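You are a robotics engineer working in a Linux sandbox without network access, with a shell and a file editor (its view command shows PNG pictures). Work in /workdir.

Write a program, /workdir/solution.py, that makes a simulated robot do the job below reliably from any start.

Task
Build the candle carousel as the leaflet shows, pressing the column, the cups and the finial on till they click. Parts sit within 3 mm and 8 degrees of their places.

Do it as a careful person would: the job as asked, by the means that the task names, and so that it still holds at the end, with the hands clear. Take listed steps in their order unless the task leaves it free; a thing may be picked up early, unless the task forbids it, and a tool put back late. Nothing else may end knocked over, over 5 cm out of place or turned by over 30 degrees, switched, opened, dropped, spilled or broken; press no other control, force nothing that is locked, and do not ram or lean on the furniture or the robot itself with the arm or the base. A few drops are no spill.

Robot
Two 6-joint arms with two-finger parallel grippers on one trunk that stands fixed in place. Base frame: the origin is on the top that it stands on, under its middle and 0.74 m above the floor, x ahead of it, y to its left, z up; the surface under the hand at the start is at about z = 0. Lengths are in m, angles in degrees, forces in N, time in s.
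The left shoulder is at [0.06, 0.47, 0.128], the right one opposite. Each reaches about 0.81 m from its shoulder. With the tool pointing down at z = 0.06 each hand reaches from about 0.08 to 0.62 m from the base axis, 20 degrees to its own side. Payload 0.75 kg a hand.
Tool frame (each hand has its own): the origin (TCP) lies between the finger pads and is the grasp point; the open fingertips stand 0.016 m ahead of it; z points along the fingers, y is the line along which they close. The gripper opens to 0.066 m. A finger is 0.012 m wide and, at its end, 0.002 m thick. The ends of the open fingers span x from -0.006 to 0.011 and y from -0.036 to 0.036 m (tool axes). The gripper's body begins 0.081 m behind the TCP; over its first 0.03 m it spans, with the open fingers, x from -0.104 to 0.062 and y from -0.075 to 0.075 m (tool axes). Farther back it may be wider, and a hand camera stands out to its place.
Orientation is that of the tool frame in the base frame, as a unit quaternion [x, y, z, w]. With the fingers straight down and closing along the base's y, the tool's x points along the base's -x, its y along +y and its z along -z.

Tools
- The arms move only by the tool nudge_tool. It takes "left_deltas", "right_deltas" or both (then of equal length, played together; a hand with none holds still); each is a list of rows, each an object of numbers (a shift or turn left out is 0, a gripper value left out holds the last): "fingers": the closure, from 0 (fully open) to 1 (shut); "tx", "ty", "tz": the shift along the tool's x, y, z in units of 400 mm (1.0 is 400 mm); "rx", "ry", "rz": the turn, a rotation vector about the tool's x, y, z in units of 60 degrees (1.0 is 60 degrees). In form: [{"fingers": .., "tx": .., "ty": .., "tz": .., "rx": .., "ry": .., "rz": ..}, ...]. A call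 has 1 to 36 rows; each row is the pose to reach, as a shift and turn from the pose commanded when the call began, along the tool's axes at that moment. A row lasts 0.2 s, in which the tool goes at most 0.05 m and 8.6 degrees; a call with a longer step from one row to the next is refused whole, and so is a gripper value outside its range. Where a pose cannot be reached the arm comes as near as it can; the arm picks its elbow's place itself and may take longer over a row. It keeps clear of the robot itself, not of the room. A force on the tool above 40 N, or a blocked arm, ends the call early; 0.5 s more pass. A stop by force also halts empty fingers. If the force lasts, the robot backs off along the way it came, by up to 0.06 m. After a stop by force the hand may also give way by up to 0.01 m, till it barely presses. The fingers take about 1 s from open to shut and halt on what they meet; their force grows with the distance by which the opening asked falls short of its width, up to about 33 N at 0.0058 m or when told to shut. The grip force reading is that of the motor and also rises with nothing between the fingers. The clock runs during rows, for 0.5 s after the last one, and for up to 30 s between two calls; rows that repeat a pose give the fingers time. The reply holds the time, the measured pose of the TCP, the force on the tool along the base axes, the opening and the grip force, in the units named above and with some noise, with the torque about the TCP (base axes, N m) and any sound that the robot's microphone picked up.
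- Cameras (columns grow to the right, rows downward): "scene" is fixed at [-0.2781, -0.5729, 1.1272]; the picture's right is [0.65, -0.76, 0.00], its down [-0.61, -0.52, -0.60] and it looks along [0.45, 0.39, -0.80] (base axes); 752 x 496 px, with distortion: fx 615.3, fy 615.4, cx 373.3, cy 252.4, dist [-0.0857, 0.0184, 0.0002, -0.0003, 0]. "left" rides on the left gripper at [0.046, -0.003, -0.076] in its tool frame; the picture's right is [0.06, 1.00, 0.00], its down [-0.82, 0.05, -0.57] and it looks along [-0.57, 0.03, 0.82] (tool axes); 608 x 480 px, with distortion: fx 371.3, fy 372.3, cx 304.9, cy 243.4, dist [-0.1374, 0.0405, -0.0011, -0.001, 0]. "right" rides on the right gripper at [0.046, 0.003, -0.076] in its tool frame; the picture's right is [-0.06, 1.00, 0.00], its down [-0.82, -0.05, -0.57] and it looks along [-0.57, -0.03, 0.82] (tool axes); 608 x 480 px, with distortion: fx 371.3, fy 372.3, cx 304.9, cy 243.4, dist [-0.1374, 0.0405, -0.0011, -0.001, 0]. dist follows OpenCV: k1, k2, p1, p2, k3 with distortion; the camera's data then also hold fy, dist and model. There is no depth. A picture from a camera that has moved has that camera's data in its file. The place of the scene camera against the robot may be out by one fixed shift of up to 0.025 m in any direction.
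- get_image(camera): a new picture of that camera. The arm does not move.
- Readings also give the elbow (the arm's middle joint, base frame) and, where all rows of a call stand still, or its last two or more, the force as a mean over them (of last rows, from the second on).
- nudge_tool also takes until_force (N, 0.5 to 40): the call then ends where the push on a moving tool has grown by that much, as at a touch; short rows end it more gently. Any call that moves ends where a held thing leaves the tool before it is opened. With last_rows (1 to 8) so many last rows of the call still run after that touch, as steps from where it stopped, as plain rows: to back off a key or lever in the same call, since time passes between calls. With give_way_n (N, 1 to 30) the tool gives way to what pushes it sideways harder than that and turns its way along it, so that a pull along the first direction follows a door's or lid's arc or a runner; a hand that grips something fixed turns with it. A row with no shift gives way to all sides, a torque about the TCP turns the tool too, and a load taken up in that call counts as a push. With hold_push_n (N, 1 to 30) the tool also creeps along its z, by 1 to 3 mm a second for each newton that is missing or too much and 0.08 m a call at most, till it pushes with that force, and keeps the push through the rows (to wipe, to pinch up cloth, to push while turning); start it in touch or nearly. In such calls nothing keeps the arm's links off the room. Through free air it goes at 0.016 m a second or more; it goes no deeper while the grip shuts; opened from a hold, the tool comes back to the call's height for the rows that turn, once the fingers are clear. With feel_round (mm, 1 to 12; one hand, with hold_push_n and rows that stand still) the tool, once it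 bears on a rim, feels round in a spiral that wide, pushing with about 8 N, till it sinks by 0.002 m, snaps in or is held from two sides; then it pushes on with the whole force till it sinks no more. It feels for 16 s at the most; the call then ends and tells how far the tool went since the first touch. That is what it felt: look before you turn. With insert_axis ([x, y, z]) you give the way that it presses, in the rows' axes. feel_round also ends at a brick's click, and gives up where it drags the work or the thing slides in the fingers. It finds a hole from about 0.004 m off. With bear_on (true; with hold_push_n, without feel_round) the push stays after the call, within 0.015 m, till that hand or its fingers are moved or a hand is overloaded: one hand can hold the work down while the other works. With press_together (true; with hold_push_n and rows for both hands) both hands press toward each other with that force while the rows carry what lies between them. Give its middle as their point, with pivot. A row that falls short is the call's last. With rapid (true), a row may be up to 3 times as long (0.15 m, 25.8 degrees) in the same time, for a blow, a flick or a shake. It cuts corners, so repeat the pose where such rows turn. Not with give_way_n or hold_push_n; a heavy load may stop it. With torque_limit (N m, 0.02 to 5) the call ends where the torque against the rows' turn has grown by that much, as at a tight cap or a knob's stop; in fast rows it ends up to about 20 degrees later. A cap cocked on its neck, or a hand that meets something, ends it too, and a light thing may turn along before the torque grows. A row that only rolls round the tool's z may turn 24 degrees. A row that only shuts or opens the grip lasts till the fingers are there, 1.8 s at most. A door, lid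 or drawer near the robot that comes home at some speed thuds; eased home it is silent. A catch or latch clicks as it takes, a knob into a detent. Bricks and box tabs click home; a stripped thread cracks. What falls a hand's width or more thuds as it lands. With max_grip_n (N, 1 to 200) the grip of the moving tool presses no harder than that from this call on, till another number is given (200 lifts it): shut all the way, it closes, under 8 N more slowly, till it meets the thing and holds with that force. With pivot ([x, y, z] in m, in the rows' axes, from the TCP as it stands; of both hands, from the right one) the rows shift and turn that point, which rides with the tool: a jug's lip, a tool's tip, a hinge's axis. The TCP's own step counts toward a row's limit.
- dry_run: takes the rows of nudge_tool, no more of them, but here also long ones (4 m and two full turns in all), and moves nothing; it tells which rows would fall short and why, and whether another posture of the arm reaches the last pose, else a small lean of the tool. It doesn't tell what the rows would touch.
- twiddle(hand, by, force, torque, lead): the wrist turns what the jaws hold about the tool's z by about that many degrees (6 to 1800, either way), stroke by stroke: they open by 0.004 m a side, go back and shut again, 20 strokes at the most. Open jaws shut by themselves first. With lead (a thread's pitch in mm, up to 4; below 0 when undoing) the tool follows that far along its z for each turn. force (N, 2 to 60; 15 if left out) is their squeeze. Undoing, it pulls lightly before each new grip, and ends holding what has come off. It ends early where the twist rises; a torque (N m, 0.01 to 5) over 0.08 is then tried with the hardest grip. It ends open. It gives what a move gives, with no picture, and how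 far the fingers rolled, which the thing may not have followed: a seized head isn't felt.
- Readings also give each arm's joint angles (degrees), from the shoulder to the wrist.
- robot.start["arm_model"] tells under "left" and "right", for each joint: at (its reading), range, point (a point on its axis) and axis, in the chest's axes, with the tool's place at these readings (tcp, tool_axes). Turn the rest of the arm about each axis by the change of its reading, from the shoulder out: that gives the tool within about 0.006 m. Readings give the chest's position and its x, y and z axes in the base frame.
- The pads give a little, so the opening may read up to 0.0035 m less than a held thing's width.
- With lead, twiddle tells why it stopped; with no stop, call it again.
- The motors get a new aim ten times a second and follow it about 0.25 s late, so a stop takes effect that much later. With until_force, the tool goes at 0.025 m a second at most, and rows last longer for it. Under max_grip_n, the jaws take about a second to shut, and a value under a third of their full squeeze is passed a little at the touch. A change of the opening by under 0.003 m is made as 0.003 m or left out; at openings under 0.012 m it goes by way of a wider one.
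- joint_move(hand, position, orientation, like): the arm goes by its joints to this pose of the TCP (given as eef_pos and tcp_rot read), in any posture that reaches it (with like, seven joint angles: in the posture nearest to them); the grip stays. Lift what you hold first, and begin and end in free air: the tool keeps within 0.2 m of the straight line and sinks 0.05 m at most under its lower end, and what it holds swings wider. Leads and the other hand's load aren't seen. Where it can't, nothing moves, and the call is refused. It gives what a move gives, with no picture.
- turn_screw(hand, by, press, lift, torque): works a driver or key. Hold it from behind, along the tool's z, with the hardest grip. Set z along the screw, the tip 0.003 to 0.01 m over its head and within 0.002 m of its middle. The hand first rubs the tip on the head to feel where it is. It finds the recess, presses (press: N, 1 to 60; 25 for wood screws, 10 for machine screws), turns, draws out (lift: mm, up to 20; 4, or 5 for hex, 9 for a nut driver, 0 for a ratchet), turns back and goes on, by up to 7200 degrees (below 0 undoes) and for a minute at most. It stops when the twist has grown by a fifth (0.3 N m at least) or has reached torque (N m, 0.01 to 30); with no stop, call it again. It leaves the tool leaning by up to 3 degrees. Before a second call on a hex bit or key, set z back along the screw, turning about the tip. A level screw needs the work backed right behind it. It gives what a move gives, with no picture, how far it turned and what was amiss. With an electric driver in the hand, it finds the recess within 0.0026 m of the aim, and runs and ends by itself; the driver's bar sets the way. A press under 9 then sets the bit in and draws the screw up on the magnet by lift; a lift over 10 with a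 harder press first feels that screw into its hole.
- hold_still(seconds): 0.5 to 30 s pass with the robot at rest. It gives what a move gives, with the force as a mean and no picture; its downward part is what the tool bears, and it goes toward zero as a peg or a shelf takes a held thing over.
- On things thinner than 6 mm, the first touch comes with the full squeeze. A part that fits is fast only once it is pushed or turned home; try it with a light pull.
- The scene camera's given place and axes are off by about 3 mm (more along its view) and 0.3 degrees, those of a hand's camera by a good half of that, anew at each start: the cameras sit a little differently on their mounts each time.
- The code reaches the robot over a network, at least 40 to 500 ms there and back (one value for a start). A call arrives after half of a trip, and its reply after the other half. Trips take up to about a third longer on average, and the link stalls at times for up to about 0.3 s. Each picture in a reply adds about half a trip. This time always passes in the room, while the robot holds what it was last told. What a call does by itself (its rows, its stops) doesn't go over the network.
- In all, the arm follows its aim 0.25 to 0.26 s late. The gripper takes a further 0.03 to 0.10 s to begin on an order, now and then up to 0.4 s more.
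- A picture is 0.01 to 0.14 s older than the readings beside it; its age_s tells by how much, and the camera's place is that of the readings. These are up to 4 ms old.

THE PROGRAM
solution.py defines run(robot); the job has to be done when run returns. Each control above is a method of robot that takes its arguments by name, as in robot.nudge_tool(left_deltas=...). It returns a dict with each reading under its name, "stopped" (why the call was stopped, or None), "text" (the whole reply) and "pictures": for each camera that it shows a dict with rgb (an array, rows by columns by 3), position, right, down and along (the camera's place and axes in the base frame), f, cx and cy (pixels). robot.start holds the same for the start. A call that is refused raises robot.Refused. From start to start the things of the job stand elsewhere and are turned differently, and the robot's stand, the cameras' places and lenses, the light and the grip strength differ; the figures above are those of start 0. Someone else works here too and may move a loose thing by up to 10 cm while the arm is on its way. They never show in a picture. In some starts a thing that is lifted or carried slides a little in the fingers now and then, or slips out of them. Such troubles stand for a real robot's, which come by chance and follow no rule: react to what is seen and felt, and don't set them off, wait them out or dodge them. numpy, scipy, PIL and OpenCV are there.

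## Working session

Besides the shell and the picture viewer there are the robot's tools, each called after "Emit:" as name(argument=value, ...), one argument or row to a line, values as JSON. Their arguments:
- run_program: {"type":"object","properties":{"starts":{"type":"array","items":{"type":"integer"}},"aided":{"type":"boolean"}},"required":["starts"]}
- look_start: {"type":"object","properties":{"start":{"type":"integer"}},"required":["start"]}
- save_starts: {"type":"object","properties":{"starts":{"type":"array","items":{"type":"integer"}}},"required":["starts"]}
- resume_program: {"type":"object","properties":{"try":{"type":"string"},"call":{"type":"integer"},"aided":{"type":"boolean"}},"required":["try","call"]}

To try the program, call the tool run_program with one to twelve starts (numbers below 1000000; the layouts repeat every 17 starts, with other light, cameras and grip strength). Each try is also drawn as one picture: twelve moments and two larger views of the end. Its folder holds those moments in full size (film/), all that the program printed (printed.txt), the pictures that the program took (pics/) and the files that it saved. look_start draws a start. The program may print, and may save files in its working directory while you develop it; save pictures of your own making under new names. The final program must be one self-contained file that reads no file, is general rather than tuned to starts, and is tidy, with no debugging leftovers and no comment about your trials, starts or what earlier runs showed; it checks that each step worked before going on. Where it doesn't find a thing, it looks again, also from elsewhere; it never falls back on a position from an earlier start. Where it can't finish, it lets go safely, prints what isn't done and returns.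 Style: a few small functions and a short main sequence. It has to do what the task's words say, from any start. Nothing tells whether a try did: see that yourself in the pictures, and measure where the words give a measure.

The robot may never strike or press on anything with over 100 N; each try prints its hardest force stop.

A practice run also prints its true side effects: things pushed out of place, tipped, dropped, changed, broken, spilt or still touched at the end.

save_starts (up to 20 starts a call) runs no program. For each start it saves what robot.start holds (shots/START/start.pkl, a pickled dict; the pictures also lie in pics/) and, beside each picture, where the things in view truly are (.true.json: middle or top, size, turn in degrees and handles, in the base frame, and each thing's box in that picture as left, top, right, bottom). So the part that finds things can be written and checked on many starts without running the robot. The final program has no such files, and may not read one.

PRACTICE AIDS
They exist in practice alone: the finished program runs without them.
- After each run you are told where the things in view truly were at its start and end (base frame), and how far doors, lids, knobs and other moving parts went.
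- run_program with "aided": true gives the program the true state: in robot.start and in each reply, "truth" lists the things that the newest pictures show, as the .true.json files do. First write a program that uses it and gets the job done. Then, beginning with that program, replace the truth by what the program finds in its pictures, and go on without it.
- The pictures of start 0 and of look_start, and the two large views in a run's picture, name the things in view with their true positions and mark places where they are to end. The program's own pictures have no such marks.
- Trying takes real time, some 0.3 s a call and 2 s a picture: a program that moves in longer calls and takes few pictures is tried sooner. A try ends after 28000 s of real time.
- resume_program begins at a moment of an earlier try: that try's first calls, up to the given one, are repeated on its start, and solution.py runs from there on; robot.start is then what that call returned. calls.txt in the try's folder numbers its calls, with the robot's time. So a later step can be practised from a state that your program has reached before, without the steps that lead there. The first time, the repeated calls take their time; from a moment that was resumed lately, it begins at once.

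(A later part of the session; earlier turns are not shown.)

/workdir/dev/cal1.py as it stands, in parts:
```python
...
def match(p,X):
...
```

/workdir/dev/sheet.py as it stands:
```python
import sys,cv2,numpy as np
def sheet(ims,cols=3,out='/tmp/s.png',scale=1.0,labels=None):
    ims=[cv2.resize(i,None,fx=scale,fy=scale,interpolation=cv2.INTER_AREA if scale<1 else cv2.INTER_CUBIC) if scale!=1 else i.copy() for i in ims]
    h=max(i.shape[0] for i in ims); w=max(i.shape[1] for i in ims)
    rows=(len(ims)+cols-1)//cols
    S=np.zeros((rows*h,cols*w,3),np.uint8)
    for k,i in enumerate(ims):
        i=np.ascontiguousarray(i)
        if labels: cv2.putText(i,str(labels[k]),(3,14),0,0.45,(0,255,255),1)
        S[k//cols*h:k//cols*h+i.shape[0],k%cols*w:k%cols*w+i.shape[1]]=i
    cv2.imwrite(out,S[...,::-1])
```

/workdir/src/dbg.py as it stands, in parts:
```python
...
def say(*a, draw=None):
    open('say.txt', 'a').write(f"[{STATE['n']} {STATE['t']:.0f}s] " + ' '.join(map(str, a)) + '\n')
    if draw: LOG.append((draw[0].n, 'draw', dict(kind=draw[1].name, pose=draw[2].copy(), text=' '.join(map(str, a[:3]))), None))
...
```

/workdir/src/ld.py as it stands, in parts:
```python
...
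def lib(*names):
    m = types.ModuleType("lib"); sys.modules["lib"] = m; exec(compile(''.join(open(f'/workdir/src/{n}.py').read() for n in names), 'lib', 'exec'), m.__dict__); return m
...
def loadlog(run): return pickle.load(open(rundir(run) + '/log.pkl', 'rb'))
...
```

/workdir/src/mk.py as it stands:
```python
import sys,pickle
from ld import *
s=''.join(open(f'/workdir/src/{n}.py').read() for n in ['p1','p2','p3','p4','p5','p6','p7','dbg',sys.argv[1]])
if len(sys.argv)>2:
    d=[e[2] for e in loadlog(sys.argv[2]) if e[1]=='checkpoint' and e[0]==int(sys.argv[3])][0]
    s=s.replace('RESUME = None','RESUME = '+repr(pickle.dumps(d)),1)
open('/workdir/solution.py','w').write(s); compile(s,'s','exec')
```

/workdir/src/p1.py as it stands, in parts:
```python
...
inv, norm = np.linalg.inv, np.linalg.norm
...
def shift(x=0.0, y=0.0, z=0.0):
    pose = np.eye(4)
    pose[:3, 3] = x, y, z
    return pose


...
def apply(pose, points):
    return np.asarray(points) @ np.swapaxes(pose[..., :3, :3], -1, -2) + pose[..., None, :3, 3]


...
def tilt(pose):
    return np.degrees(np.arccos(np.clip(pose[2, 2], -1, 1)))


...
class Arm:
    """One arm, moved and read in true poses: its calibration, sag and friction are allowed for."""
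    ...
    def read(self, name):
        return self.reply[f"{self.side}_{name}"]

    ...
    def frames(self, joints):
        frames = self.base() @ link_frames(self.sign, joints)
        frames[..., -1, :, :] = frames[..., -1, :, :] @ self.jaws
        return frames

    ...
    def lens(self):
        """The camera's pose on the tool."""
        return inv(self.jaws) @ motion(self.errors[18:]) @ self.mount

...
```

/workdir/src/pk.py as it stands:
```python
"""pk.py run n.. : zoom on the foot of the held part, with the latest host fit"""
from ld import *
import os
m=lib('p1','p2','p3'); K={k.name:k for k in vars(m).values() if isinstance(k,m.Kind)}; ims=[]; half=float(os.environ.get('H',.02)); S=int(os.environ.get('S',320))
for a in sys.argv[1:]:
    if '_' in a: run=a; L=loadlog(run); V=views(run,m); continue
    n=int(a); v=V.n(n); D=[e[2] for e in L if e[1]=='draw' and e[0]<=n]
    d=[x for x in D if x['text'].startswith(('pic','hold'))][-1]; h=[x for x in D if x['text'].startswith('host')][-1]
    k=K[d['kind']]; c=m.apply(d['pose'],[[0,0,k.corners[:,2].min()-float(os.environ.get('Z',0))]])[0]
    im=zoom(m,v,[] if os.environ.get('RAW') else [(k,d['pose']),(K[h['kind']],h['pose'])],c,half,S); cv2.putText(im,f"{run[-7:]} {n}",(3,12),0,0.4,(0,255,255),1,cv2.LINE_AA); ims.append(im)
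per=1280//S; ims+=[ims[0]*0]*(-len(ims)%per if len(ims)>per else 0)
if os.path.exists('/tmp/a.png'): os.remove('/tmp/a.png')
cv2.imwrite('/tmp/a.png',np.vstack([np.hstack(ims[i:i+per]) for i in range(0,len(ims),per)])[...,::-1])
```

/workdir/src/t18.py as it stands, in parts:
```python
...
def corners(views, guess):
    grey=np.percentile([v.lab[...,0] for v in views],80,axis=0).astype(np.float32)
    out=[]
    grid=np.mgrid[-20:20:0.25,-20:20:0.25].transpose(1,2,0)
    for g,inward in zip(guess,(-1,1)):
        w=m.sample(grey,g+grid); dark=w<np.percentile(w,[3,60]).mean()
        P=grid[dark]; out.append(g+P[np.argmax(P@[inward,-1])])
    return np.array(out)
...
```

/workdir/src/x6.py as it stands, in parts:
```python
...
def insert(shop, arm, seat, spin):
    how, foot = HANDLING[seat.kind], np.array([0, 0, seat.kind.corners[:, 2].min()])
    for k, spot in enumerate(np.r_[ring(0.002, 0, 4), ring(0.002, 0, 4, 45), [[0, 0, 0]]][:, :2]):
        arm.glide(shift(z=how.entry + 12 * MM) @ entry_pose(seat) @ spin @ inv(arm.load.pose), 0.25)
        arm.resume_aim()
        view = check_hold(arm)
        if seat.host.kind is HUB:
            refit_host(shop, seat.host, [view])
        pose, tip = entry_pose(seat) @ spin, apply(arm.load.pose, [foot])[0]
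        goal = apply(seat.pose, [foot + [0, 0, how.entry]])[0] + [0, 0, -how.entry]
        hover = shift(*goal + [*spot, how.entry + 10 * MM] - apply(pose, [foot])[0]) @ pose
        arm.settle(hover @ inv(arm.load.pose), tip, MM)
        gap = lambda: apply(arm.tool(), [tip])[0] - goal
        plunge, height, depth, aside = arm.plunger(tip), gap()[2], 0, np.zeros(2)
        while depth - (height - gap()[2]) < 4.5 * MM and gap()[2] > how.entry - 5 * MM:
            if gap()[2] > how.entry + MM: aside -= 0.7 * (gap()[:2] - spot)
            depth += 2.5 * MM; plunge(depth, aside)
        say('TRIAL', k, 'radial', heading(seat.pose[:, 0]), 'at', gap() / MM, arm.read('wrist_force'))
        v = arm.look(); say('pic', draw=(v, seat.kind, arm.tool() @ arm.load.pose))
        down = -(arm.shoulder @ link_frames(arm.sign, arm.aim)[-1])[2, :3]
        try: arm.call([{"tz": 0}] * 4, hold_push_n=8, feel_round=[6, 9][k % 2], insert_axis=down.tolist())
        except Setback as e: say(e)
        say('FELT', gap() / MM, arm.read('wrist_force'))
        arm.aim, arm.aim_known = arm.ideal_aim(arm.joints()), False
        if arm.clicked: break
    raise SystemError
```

View /tmp/a.png

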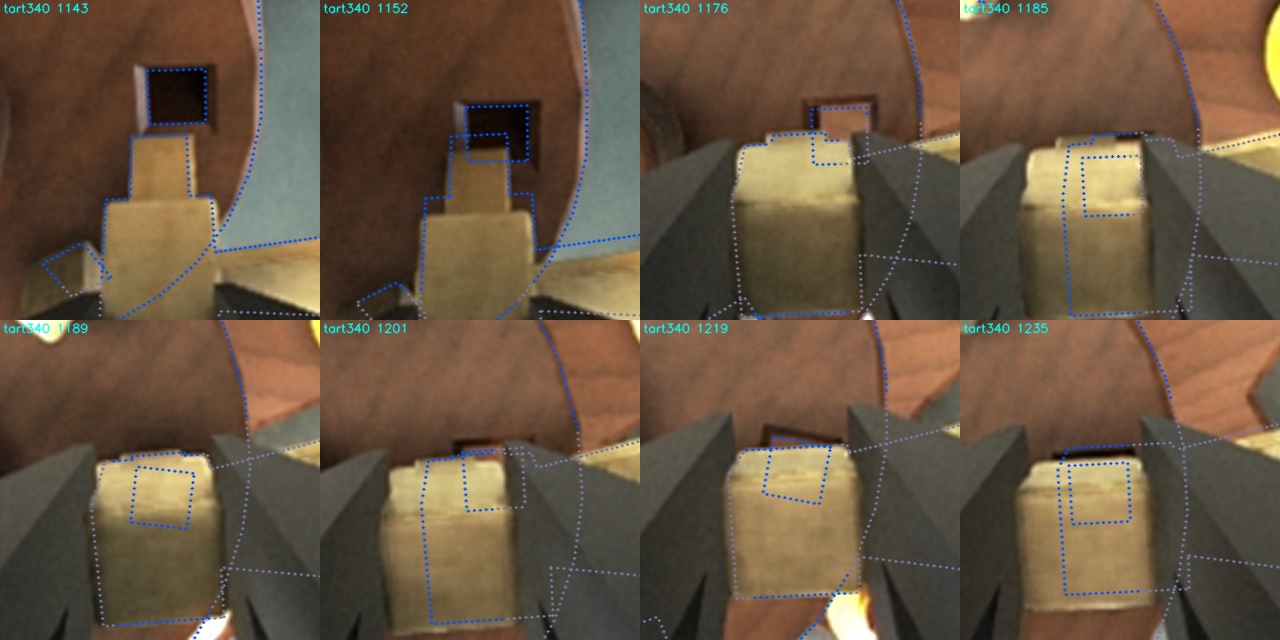

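```bash
cd /workdir/src; python - <<'E' > /tmp/args
from ld import *
for r,ns in [('020_start340',[1161,1212,1431]),('020_start345',[967,1111,1155,1285]),('020_start348',[897,940]),('020_start354',[761]),('020_start355',[848,895])]:
    vs=[e[0] for e in loadlog(r) if e[1]=='view']; print(r,*[max(v for v in vs if v<=n) for n in ns],end=' ')
E
H=.016 OMP_NUM_THREADS=1 python pk.py $(cat /tmp/args)
```

```text
(no output)
```

View /tmp/a.png

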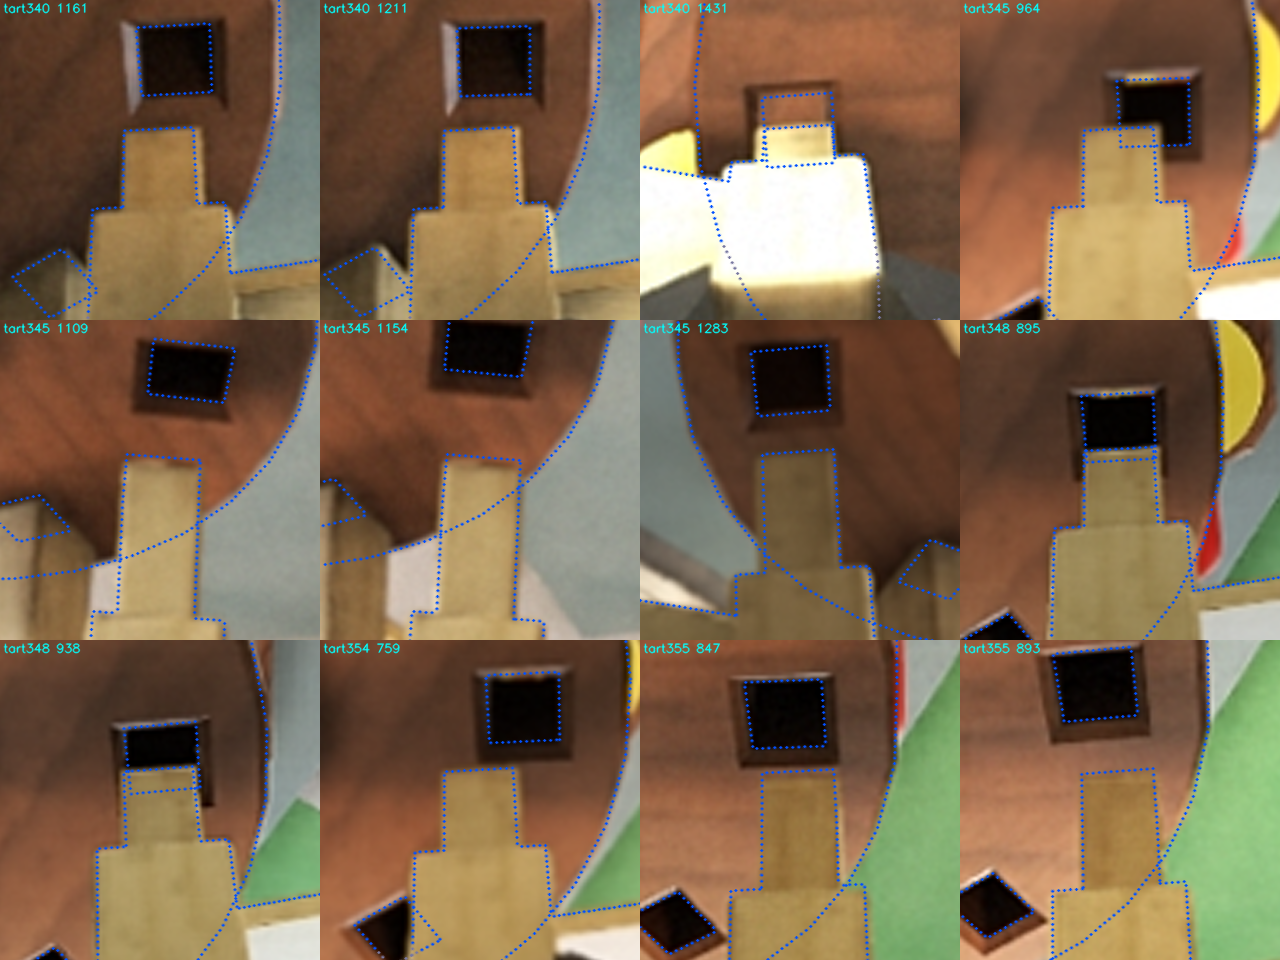

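```bash
cd /workdir/src; cat > t26.py <<'E'
from ld import *
import re
m=lib('p1','p2','p3'); kind=sys.argv[1]; K={k.name:k for k in vars(m).values() if isinstance(k,m.Kind)}[kind]
for d in sorted(glob.glob('/workdir/runs/'+sys.argv[2]+'*')):
    r=d.split('/')[-1]; L=loadlog(r); W={e[0]:e[2] for e in L if e[1]=='view'}; S={e[0]:e[2] for e in L if e[1]=='sent'}; txt=open(d+'/say.txt').read().split('\n')
    ev=[(int(x[1]),x[2]) for l in txt if (x:=re.match(r'\[(\d+) \d+s\] (.*)',l))]
    foot=np.array([[0,0,K.corners[:,2].min()]]); cur=None
    for i,(n,t) in enumerate(ev):
        if t.startswith('MOVE'): cur=t.split()[1]; mv=t.split()[2][0]+t.split()[-1]; n0=n; tries=0
        if cur!=kind: continue
        if t.startswith('grasp'): ng=n
        if t.startswith('hover'): tries+=1; nh=n if tries==1 else nh
        if t.startswith('touch') and 'True' in t:
            D=[(e[0],e[2]) for e in L if e[1]=='draw' and n0<=e[0]<=n]
            v=W[D[0][0]]; a=m.Arm.__new__(m.Arm); a.sign=-1 if v['side']=='left' else 1; a.shoulder=m.shift(.06,-.47*a.sign,.128); a.errors=v['errors']; a.jaws=v['jaws']; a.mount=v['mount']
            pick=[x['pose'] for k,x in D if x['text'].startswith('refit')][-1]; tool=a.frames(S[max(k for k in S if k<=ng)]['q'])[-1]
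            p0=m.apply(m.inv(tool)@pick,foot)[0]; cam=a.lens()[:3,3]; ray=(p0-cam)/m.norm(p0-cam)
            H=[(m.apply(m.inv(W[k]['tool'])@x['pose'],foot)[0]-p0)@ray*1000 for k,x in D if x['text'].startswith('hold')]
            hub=[x['pose'] for k,x in D if x['text'].startswith('host')]
            last=[float(x) for x in re.findall(r'-?\d+\.?\d*',[t for _,t in ev[i-2:i] if 'down' in t][-1])]
            kk=[k for k,x in D if x['text'].startswith('hold')][-1]; rw=W[kk]['tool'][:3,:3]@ray
            print(r[-3:],n,mv,'tries',tries,'ray%.0f'%np.degrees(np.arccos(-rw[2])),'held',np.round(H[:3]+H[-1:],1),'hostz',np.round([h[2,3]*1000 for h in hub[:2]+hub[-1:]],1),'t%.1f'%m.tilt(hub[-1]),'end',last[4])
E
OMP_NUM_THREADS=1 python t26.py vane 020
```

```text
340 1074 l30 tries 1 ray83 held [-645.7 -645.2 -645.4 -645.4] hostz [186.7 186.4 186.2] t1.8 end 0.3
340 1118 l45 tries 1 ray58 held [2.9 6.1 8.1 8.1] hostz [186.5 185.8 186.7] t2.1 end 0.9
340 1408 r15 tries 14 ray81 held [-668.7 -671.2 -670.9 -671.7] hostz [187.1 186.7 186.6] t2.5 end 0.6
340 1496 r0 tries 4 ray19 held [-0.  -1.6 -2.  -1.3] hostz [187.  186.2 186.3] t2.1 end -0.3
340 1535 r15 tries 1 ray31 held [ 0.9 -0.5 -0.5 -0.5] hostz [187.2 186.6 186.9] t1.8 end -0.7
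340 1593 l30 tries 1 ray82 held [-520.3 -520.8 -520.4 -520.4] hostz [187.6 186.8 187.3] t2.8 end -1.0
345 1045 r15 tries 5 ray30 held [-1.2 -1.1 -1.5 -1.2] hostz [187.2 186.9 187. ] t2.9 end 1.8
345 1084 r15 tries 1 ray31 held [-0.3  0.9  0.9  0.9] hostz [186.9 185.4 186.4] t2.8 end 0.3
345 1259 l45 tries 9 ray86 held [-748.5 -748.9 -747.9 -747. ] hostz [187.2 186.6 188.1] t2.6 end -1.5
345 1341 r30 tries 3 ray85 held [-703.1 -702.6 -702.8 -702.4] hostz [188.5 186.8 187.5] t2.4 end 1.0
345 1387 l45 tries 1 ray83 held [-615.6 -617.3 -616.9 -616.9] hostz [188.  186.8 188. ] t2.4 end -2.3
345 1440 l15 tries 2 ray30 held [ 0.3 -0.5 -0.4 -0.5] hostz [188.  186.2 187.5] t0.7 end -0.4
348 982 r15 tries 6 ray31 held [-0.9 -2.5 -2.6 -1.3] hostz [186.4 186.1 186.7] t2.7 end 1.1
348 1032 r15 tries 1 ray31 held [-1.2 -1.  -0.7 -0.7] hostz [187.  186.1 186.2] t2.8 end 1.6
348 1088 l45 tries 2 ray87 held [-739.5 -739.9 -739.1 -738.9] hostz [187.2 186.4 186.3] t2.3 end 0.0
348 1149 l30 tries 2 ray41 held [ 0.   0.1 -0.3  0.3] hostz [186.  186.  186.7] t2.7 end -0.9
348 1208 l30 tries 2 ray41 held [-1.2 -1.6 -2.9 -2. ] hostz [187.1 186.3 187.6] t1.5 end -2.0
348 1248 r30 tries 1 ray80 held [-576.  -574.7 -573.3 -573.3] hostz [188.1 186.8 187. ] t1.7 end -0.3
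354 812 r15 tries 3 ray32 held [-0.8  0.1 -0.   0.1] hostz [186.7 186.4 186.8] t2.7 end 1.0
354 857 l15 tries 1 ray78 held [-485.1 -486.  -486.  -486. ] hostz [186.8 185.7 186. ] t2.6 end 0.4
354 902 r30 tries 1 ray81 held [-452.2 -452.5 -452.8 -452.8] hostz [186.5 185.4 186.2] t2.8 end -1.2
354 942 r30 tries 1 ray44 held [0.7 0.7 0.8 0.8] hostz [187.5 186.7 186.6] t2.1 end -0.1
354 1010 l30 tries 2 ray83 held [-738.2 -737.9 -737.7 -737.7] hostz [187.6 186.2 186.7] t2.2 end 0.3
354 1054 l15 tries 1 ray30 held [0.2 3.1 2.5 2.5] hostz [187.  185.9 186. ] t2.7 end -1.1
355 968 r30 tries 7 ray41 held [-0.7 -0.5 -0.9  4.6] hostz [187.6 186.7 187.1] t2.7 end -0.1
355 1008 l15 tries 1 ray82 held [-809.1 -807.1 -807.  -807. ] hostz [188.2 185.6 186.4] t2.7 end 0.8
355 1052 r30 tries 1 ray83 held [-623.4 -625.2 -625.5 -625.5] hostz [186.8 185.9 186.5] t2.2 end -0.2
355 1104 r30 tries 1 ray43 held [1.3 0.8 0.6 0.6] hostz [187.9 186.7 187.5] t2.2 end -1.0
355 1148 l15 tries 1 ray81 held [-694.  -694.  -693.9 -693.9] hostz [188.5 186.4 186.9] t2.1 end -0.4
355 1192 l15 tries 1 ray30 held [-2.1 -1.9 -2.  -2. ] hostz [187.8 186.8 187.2] t1.5 end -1.2
```

```bash
cd /workdir/src; sed -i 's/ring(0.002, 0, 4), ring(0.002, 0, 4, 45)/ring(0.003, 0, 4), ring(0.003, 0, 4, 45)/; s/feel_round=\[6, 9\]\[k % 2\]/feel_round=[6, 6, 9, 9][k % 4]/' x6.py; cat >> x6.py <<'E'
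def back_off(shop, arm): raise SystemError
E
python mk.py x6 020_start340 268
```

```text
(no output)
```

Emit:
resume_program(
  try="020_start340",
  call=268,
)

```text
start 340: the program ran to its end; ended at 859 s after 192 calls; force stops 0; side effects: carousel cup is still touched; carousel column is still touched; picture: runs/023_start340/film.png
truly, at the start (base frame, m): star base middle [0.337, -0.042, 0.03], turned -90.0 degrees; carousel candle middle [0.303, 0.321, 0.059], turned -90.0 degrees; carousel candle middle [0.303, 0.277, 0.059], turned -90.0 degrees; carousel candle middle [0.303, 0.233, 0.059], turned -90.0 degrees; carousel candle middle [0.303, 0.189, 0.059], turned -90.0 degrees; carousel candle middle [0.303, 0.145, 0.059], turned -90.0 degrees; fan hub middle [0.468, -0.177, 0.033], turned -90.0 degrees; fan vane middle [0.443, 0.32, 0.041], turned 0.0 degrees; fan vane middle [0.443, 0.258, 0.041], turned 0.0 degrees; fan vane middle [0.443, 0.196, 0.041], turned 0.0 degrees; fan vane middle [0.443, -0.28, 0.041], turned 0.0 degrees; fan vane middle [0.443, -0.342, 0.041], turned 0.0 degrees; fan vane middle [0.443, -0.404, 0.041], turned 0.0 degrees; centre column middle [0.394, 0.115, 0.027], turned -168.0 degrees; candle cup middle [0.166, -0.192, 0.015], turned 157.0 degrees; candle cup middle [0.371, -0.212, 0.027], turned 55.0 degrees
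truly, at the end (base frame, m): star base middle [0.348, -0.06, 0.03], turned -102.0 degrees; carousel candle middle [0.302, 0.321, 0.059], turned -90.0 degrees; carousel candle middle [0.302, 0.277, 0.059], turned -90.0 degrees; carousel candle middle [0.302, 0.233, 0.059], turned -90.0 degrees; fan hub middle [0.468, -0.177, 0.033], turned -90.0 degrees; fan vane middle [0.443, 0.32, 0.041], turned 0.0 degrees; fan vane middle [0.443, 0.258, 0.041], turned 0.0 degrees; fan vane middle [0.443, 0.196, 0.041], turned 0.0 degrees; fan vane middle [0.443, -0.28, 0.041], turned 0.0 degrees; fan vane middle [0.443, -0.342, 0.041], turned 0.0 degrees; fan vane middle [0.443, -0.404, 0.041], turned 0.0 degrees; centre column middle [0.339, -0.058, 0.124], turned 33.0 degrees; candle cup middle [0.381, 0.015, 0.049], turned 77.0 degrees; candle cup middle [0.371, -0.212, 0.027], turned 55.0 degrees; candle cup middle [0.25, -0.22, 0.027], turned -132.0 degrees; candle cup middle [0.327, -0.384, 0.027], turned -102.0 degrees
CRASH
```

```bash
cd /workdir; ./sy 023 0 9999 "refit|pic|the right arm was|^stopped" | grep -v "^ \|^Sys" | cut -c1-110 | head -50
```

```text
269 detour 2.9287384739981377 20 11
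269 MOVE finial left from [411 95 29] t108@56 y-124 to [466 121 21] t82@29 y29 False lean 90
281 grasp err [0.7 0.6 -0.5] [-0.7, 1.2, 1.3] [37 35 75 19 68 86]
284 hold finial 1.00 0.60 1 open 0.02 [-0.2 0.4 -1.1] [-0 0.1 1.1]
284 to [466 121 21] t82@29 y29 False
287 hold finial 1.00 0.59 1 open 0.02 [0 0.4 -0.3] [-0 0.5 1.1]
288  down 2.5 0 [0.4 2.3 10] [-2.1, 1.0, 1.1]
289  down 5.0 0 [0.9 0.1 10] [1.2, -0.9, 1.4]
290  down 7.5 0 [1.3 -0 9.3] [1.0, -0.6, 1.3]
291  down 10 0 [0.3 1 5.5] [1.5, 0.1, 1.9]
292  down 12 0 [-1.3 -0.4 2.5] [-2.2, 0.8, 0.7]
293  down 12 0 [-1 0 2.2] [-1.7, 1.5, 0.5]
294  down 12 0 [-1.3 0.5 0.6] [-3.9, 3.3, 0.7]
295  down 12 0 [-0.1 -0.3 0.7] [-3.8, 3.1, 0.8]
296  down 15 0 [-0.1 -0.3 0.7] [-3.3, 3.3, 2.8]
297  down 17 0 [0.2 -0.4 0.6] [-1.8, 0.5, 8.8]
302 MOVE cup right from [183 -338 0] t0.8@104 y103 to [414 -38 34] t0.2@56 y0.5 True lean 15
311 grasp err [0.4 0.2 1.2] [0.6, 0.9, 1.6] [59 -12 146 -13 57 143]
314 hold cup 0.94 0.64 1 open 0.0184 [-1.2 -0.2 -0.2] [0 0.2 -0]
314 to [414 -38 34] t0.2@56 y0.5 True
318 hold cup 1.00 0.54 1 open 0.0184 [0.2 -0.1 -0.2] [0.1 0.3 -0]
318 host star base 0.78 0.28 [2.9 2.9 0.1] [333 -36 12] t0.1@100 y-0.8 1
321 hold cup 0.98 0.64 1 open 0.0184 [-0.1 -0.2 0.1] [0.1 -0.3 -0]
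329 TRIAL 0 radial -0.7797446811777246 at [2.9 0.2 8.7] [-0.4, -1.7, 7.1]
331 ['the right tool went since the first touch: [-0.0031, -0.0096, -0.0059]']
331 FELT [0 -8 2.8] [7.9, 14, 4.7]
334 hold cup 0.76 0.52 3 open 0.0184 [-5.9 -0.3 2.3] [0.2 -12 -0.1]
346 TRIAL 1 radial -0.7797446811777246 at [1.4 2.9 4.8] [4.9, 3.8, 6.0]
348 ['the right tool went since the first touch: [-0.0003, -0.0007, -0.0037]']
348 FELT [1.4 2.7 1.1] [8.0, 7.1, 5.6]
351 hold cup 0.93 0.61 1 open 0.0182 [0.1 -0.3 -2.3] [0.4 -0.8 -0]
362 TRIAL 2 radial -0.7797446811777246 at [-1 -1.9 4.6] [3.1, 1.1, 1.0]
364 ['the right tool went since the first touch: [-0.0062, -0.0148, -0.0004]']
364 FELT [-7 -15 4.4] [8.5, 12, 1.1]
367 hold cup 0.92 0.61 1 open 0.0182 [-0.3 -0.3 -0.1] [0.3 -0.9 -0]
377 TRIAL 3 radial -0.7797446811777246 at [0.7 -2.1 12] [-0.1, -1.9, -0.1]
379 stopped in row 4 (right hand): it sank and bears again, or is held from two sides
379 the right arm was stopped: stopped in row 4 (right hand): it sank and bears again, or is held from two sid
379 FELT [-1 -1 7.5] [2.4, 2.4, 1.9]
382 hold cup 0.91 0.61 1 open 0.0182 [-0.1 -0.2 0] [0.3 -0.1 -0]
392 TRIAL 4 radial -0.7797446811777246 at [1.6 2.1 7.9] [3.2, 3.1, 6.3]
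394 ['the right tool went since the first touch: [0.0036, -0.015, -0.0021]']
394 FELT [4.9 -12 5.6] [10, 11, 2.3]
397 hold cup 0.94 0.61 1 open 0.0182 [0.2 -0.2 0] [0.2 0.6 -0]
407 TRIAL 5 radial -0.7797446811777246 at [1.1 1.8 19] [5.2, 1.4, -1.9]
409 stopped in row 4 (right hand): it sank and bears again, or is held from two sides
409 the right arm was stopped: stopped in row 4 (right hand): it sank and bears again, or is held from two sid
409 FELT [-0.5 3.9 0.6] [-0.1, -0.2, -1.2]
412 hold cup 0.92 0.61 1 open 0.0182 [0.2 -0.2 -0.2] [0.3 0.3 -0]
423 TRIAL 6 radial -0.7797446811777246 at [0.5 -4.8 18] [6.7, 0.0, -0.5]
```

```bash
cd /workdir; ./ins 020_start348 candle | cut -c1-125; ./ins 020_start340 candle | grep -A1 Fals| cut -c1-125; ./ins 020 column | grep -v == | cut -c1-125;  ./ins 020 hub | grep -v == | cut -c1-125; ./sy 020_start348 415 450 "down"
```

```text
== 020_start348
441 r45 hold 0.92/0.72 host 0.87 0.99 spot [0.0, 0.0] Fals z15.8:8N(0.5,1.0) z15.7:10N(0.6,1.2) z15.7:10N(0.6,1.2)
453 r45 hold 0.93/0.71 host 0.87 0.99 spot [-0.5, -0.5] Fals z15.6:6N(0.7,0.7) z15.6:6N(0.7,0.8) z15.7:10N(0.9,1.1)
468 r45 hold 0.94/0.72 host 0.87 0.99 spot [-0.5, -1.0] Fals z15.6:5N(-0.8,0.9) z15.6:10N(0.1,1.7) z15.6:10N(0.1,1.7)
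482 r45 hold 0.94/0.71 host 0.87 0.99 spot [0.0, -1.5] Fals z15.5:6N(0.5,0.4) z15.5:7N(0.5,0.8) z15.5:7N(0.6,0.8)
498 r45 hold 0.93/0.72 host 0.87 0.99 spot [-1.5, -1.0] Fals z15.5:5N(0.8,0.9) z15.4:8N(0.6,0.6) z15.4:9N(0.5,0.6)
516 r45 hold 0.87/0.72 host 0.87 0.99 spot [2.5, -0.5] Fals z15.9:5N(-0.2,0.9) z15.8:6N(0.1,0.8) z15.8:10N(0.2,0.8)
547 r45 hold 0.93/0.72 host 0.91 0.64 spot [0.0, 0.0] Fals z16.3:5N(-0.5,0.3) z16.3:7N(-0.4,0.3) z16.3:7N(-0.4,0.3)
560 r45 hold 0.94/0.72 host 0.91 0.64 spot [1.0, 0.0] Fals z16.4:6N(0.6,0.7) z16.0:7N(1.0,0.5) z15.7:9N(1.5,0.6)
573 r45 hold 0.92/0.72 host 0.91 0.64 spot [0.0, -1.0] Fals z16.0:6N(0.9,0.4) z16.0:5N(0.9,0.4) z16.0:7N(0.8,0.5)
590 r45 hold 0.93/0.72 host 0.91 0.64 spot [-1.5, -0.5] Fals z16.6:5N(0.1,0.8) z16.2:9N(-0.6,1.8) z16.2:9N(-0.6,1.8)
605 r45 hold 0.93/0.72 host 0.91 0.64 spot [-0.5, -2.0] Fals z16.4:5N(0.6,1.3) z16.1:8N(0.4,1.0) z16.1:8N(0.5,0.8)
622 r45 hold 0.93/0.72 host 0.91 0.64 spot [0.0, 2.0] True z0.5:7N(0.4,1.8) z0.5:7N(0.4,1.8) z0.5:7N(0.4,1.8)
667 l45 hold 0.95/0.68 host 0.94 0.55 spot [0.0, 0.0] True z-2.3:5N(1.6,-0.1) z-2.3:6N(1.7,-0.2) z-2.1:6N(1.6,-0.0)
705 l15 hold 0.91/0.63 host 0.97 0.92 spot [0.0, 0.0] True z0.3:6N(0.8,0.1) z0.3:8N(0.8,0.1) z0.3:6N(0.9,0.2)
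749 l0 hold 0.89/0.53 host 0.96 0.92 spot [0.0, 0.0] True z-1.5:10N(0.6,0.6) z-1.5:10N(0.6,0.6) z-1.5:10N(0.6,0.6)
788 l0 hold 0.87/0.54 host 0.99 0.94 spot [0.0, 0.0] True z-0.1:7N(0.3,-0.2) z-0.2:11N(0.4,-0.3) z-0.2:11N(0.4,-0.3)
948 l0 hold 0.85/0.53 host 1.00 0.94 spot [0.0, 0.0] Fals z16.0:5N(1.9,-0.0) z15.6:8N(1.8,-0.4) z15.5:6N(1.3,-0.0)
971 l0 hold 0.64/0.46 host 1.00 0.94 spot [-0.5, 0.0] True z-0.4:8N(0.6,0.1) z-0.5:10N(0.8,0.1) z-0.5:10N(0.8,0.1)
122 l-60 hold 0.99/0.09 host 0.89 0.35 spot [0.0, 0.0] True z1.0:10N(-0.2,-0.4) z0.8:13N(-0.4,-0.3) z0.1:18N(-0.6,-0.4)
129 r-68 hold 0.91/0.09 host 0.82 0.36 spot [0.0, 0.0] Fals z15.3:5N(-0.3,0.7) z15.3:14N(0.4,0.5) z-9.3:22N(3.5,-14.1)
151 r-68 hold 0.67/0.39 host 0.82 0.36 spot [0.5, -0.5] Fals z2.9:11N(-0.2,1.2) z2.7:24N(0.3,0.9) z-20.7:17N(0.9,-12.7)
172 r-68 hold 0.20/0.32 host 0.82 0.36 spot [1.5, 0.5] Fals z-9.5:1N(-1.6,-1.2) z-9.5:1N(-1.6,-1.2) z-9.5:1N(-1.6,-1.2)
209 r-68 hold 0.89/0.12 host 0.85 0.22 spot [0.0, 0.0] Fals z-8.6:7N(-2.7,-0.1) z-8.9:11N(-1.8,0.4) z-9.2:11N(-1.0,1.2)
237 r-68 hold 0.95/0.10 host 0.85 0.22 spot [0.0, -1.0] True z4.8:9N(-0.0,-2.1) z-7.3:13N(3.6,-5.9) z-20.9:9N(-1.9,0.7)
136 l-68 hold 0.98/0.09 host 0.82 0.42 spot [0.0, 0.0] True z5.0:9N(-1.5,-0.9) z4.0:13N(-1.3,-0.7) z4.0:13N(-1.3,-0.7)
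120 l-68 hold 0.96/0.10 host 0.87 0.41 spot [0.0, 0.0] True z5.0:10N(-0.6,-0.7) z4.9:13N(-0.6,-0.7) z3.9:17N(0.2,-0.6)
193 r-68 hold 0.95/0.12 host 0.86 0.41 spot [0.0, 0.0] True z6.6:10N(-2.6,1.4) z6.4:12N(-2.4,1.0) z5.6:16N(-1.4,0.8)
211 l-68 hold 0.98/0.10 host 0.79 0.22 spot [0.0, 0.0] True z2.7:10N(-1.2,-1.0) z2.4:20N(-1.3,-1.0) z1.9:21N(-0.8,-0.5)
1012 r15 hold 0.75/0.31 host 0.83 0.68 spot [0.0, 0.0] True z-1.3:7N(-1.1,-1.0) z-1.3:7N(-1.0,-1.0) z-1.2:8N(-1.0,-0.9)
921 r30 hold 0.70/0.29 host 0.76 0.44 spot [0.0, 0.0] True z-0.6:6N(-1.3,1.3) z-0.5:6N(-1.3,1.3) z-0.5:6N(-1.3,1.3)
848 r30 hold 0.60/0.32 host 0.71 0.36 spot [0.0, 0.0] True z4.3:6N(1.0,1.3) z3.4:8N(1.2,1.3) z0.9:8N(1.1,1.0)
712 r30 hold 0.66/0.32 host 0.69 0.29 spot [0.0, 0.0] True z-0.4:6N(-1.8,-1.0) z-0.4:6N(-1.8,-1.0) z-0.4:5N(-1.8,-1.1)
803 r30 hold 0.69/0.30 host 0.86 0.58 spot [0.0, 0.0] True z-0.7:5N(0.5,-0.9) z-0.8:5N(0.6,-0.8) z-0.8:5N(0.6,-0.8)
416 ['heard: snap']
416 touch cup True [-0.8 -0.3] 18
421 MOVE candle right from [306 194 20] t1.3@-174 y-173 to [356 -73 50] t0.1@13 y-0.5 True lean 45
425 refit candle 0.95 0.71 [-0.5 0.5 1.3] [305 195 21] t0.8@-125 y-173
428 refit candle 0.91 0.72 [0.6 0.5 -0.3] [306 195 21] t0.5@-125 y-124
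432 grasp err [-2.1 0.2 -1.5] [-1.6, -3.1, 0.6] [74 51 47 -26 39 37]
435 hold candle 0.93 0.71 1 open 0.0126 [-4.2 0 -0.2] [-0.1 -2.4 0.1]
435 to [356 -73 50] t0.1@13 y-0.5 True
438 hold candle 0.80 0.72 1 open 0.0126 [0.2 0 -0] [-0.2 0.6 0.2]
438 host star base 0.68 0.49 [-1.1 -0.2 -0.6] [329 6.3 14] t0.2@40 y-0.3 1
438 host cup 0.87 0.99 [0.2 0.3 -0.1] [355 -73 36] t0.2@40 y-0.3 1
441 hold candle 0.92 0.72 1 open 0.0126 [0.1 -0 -0.1] [-0.1 0.3 0.1]
441 hover [0 0] [0.2 0.6 26] [38 15 98 49 54 -89]
448 touch candle False [0.5 1] 10
```

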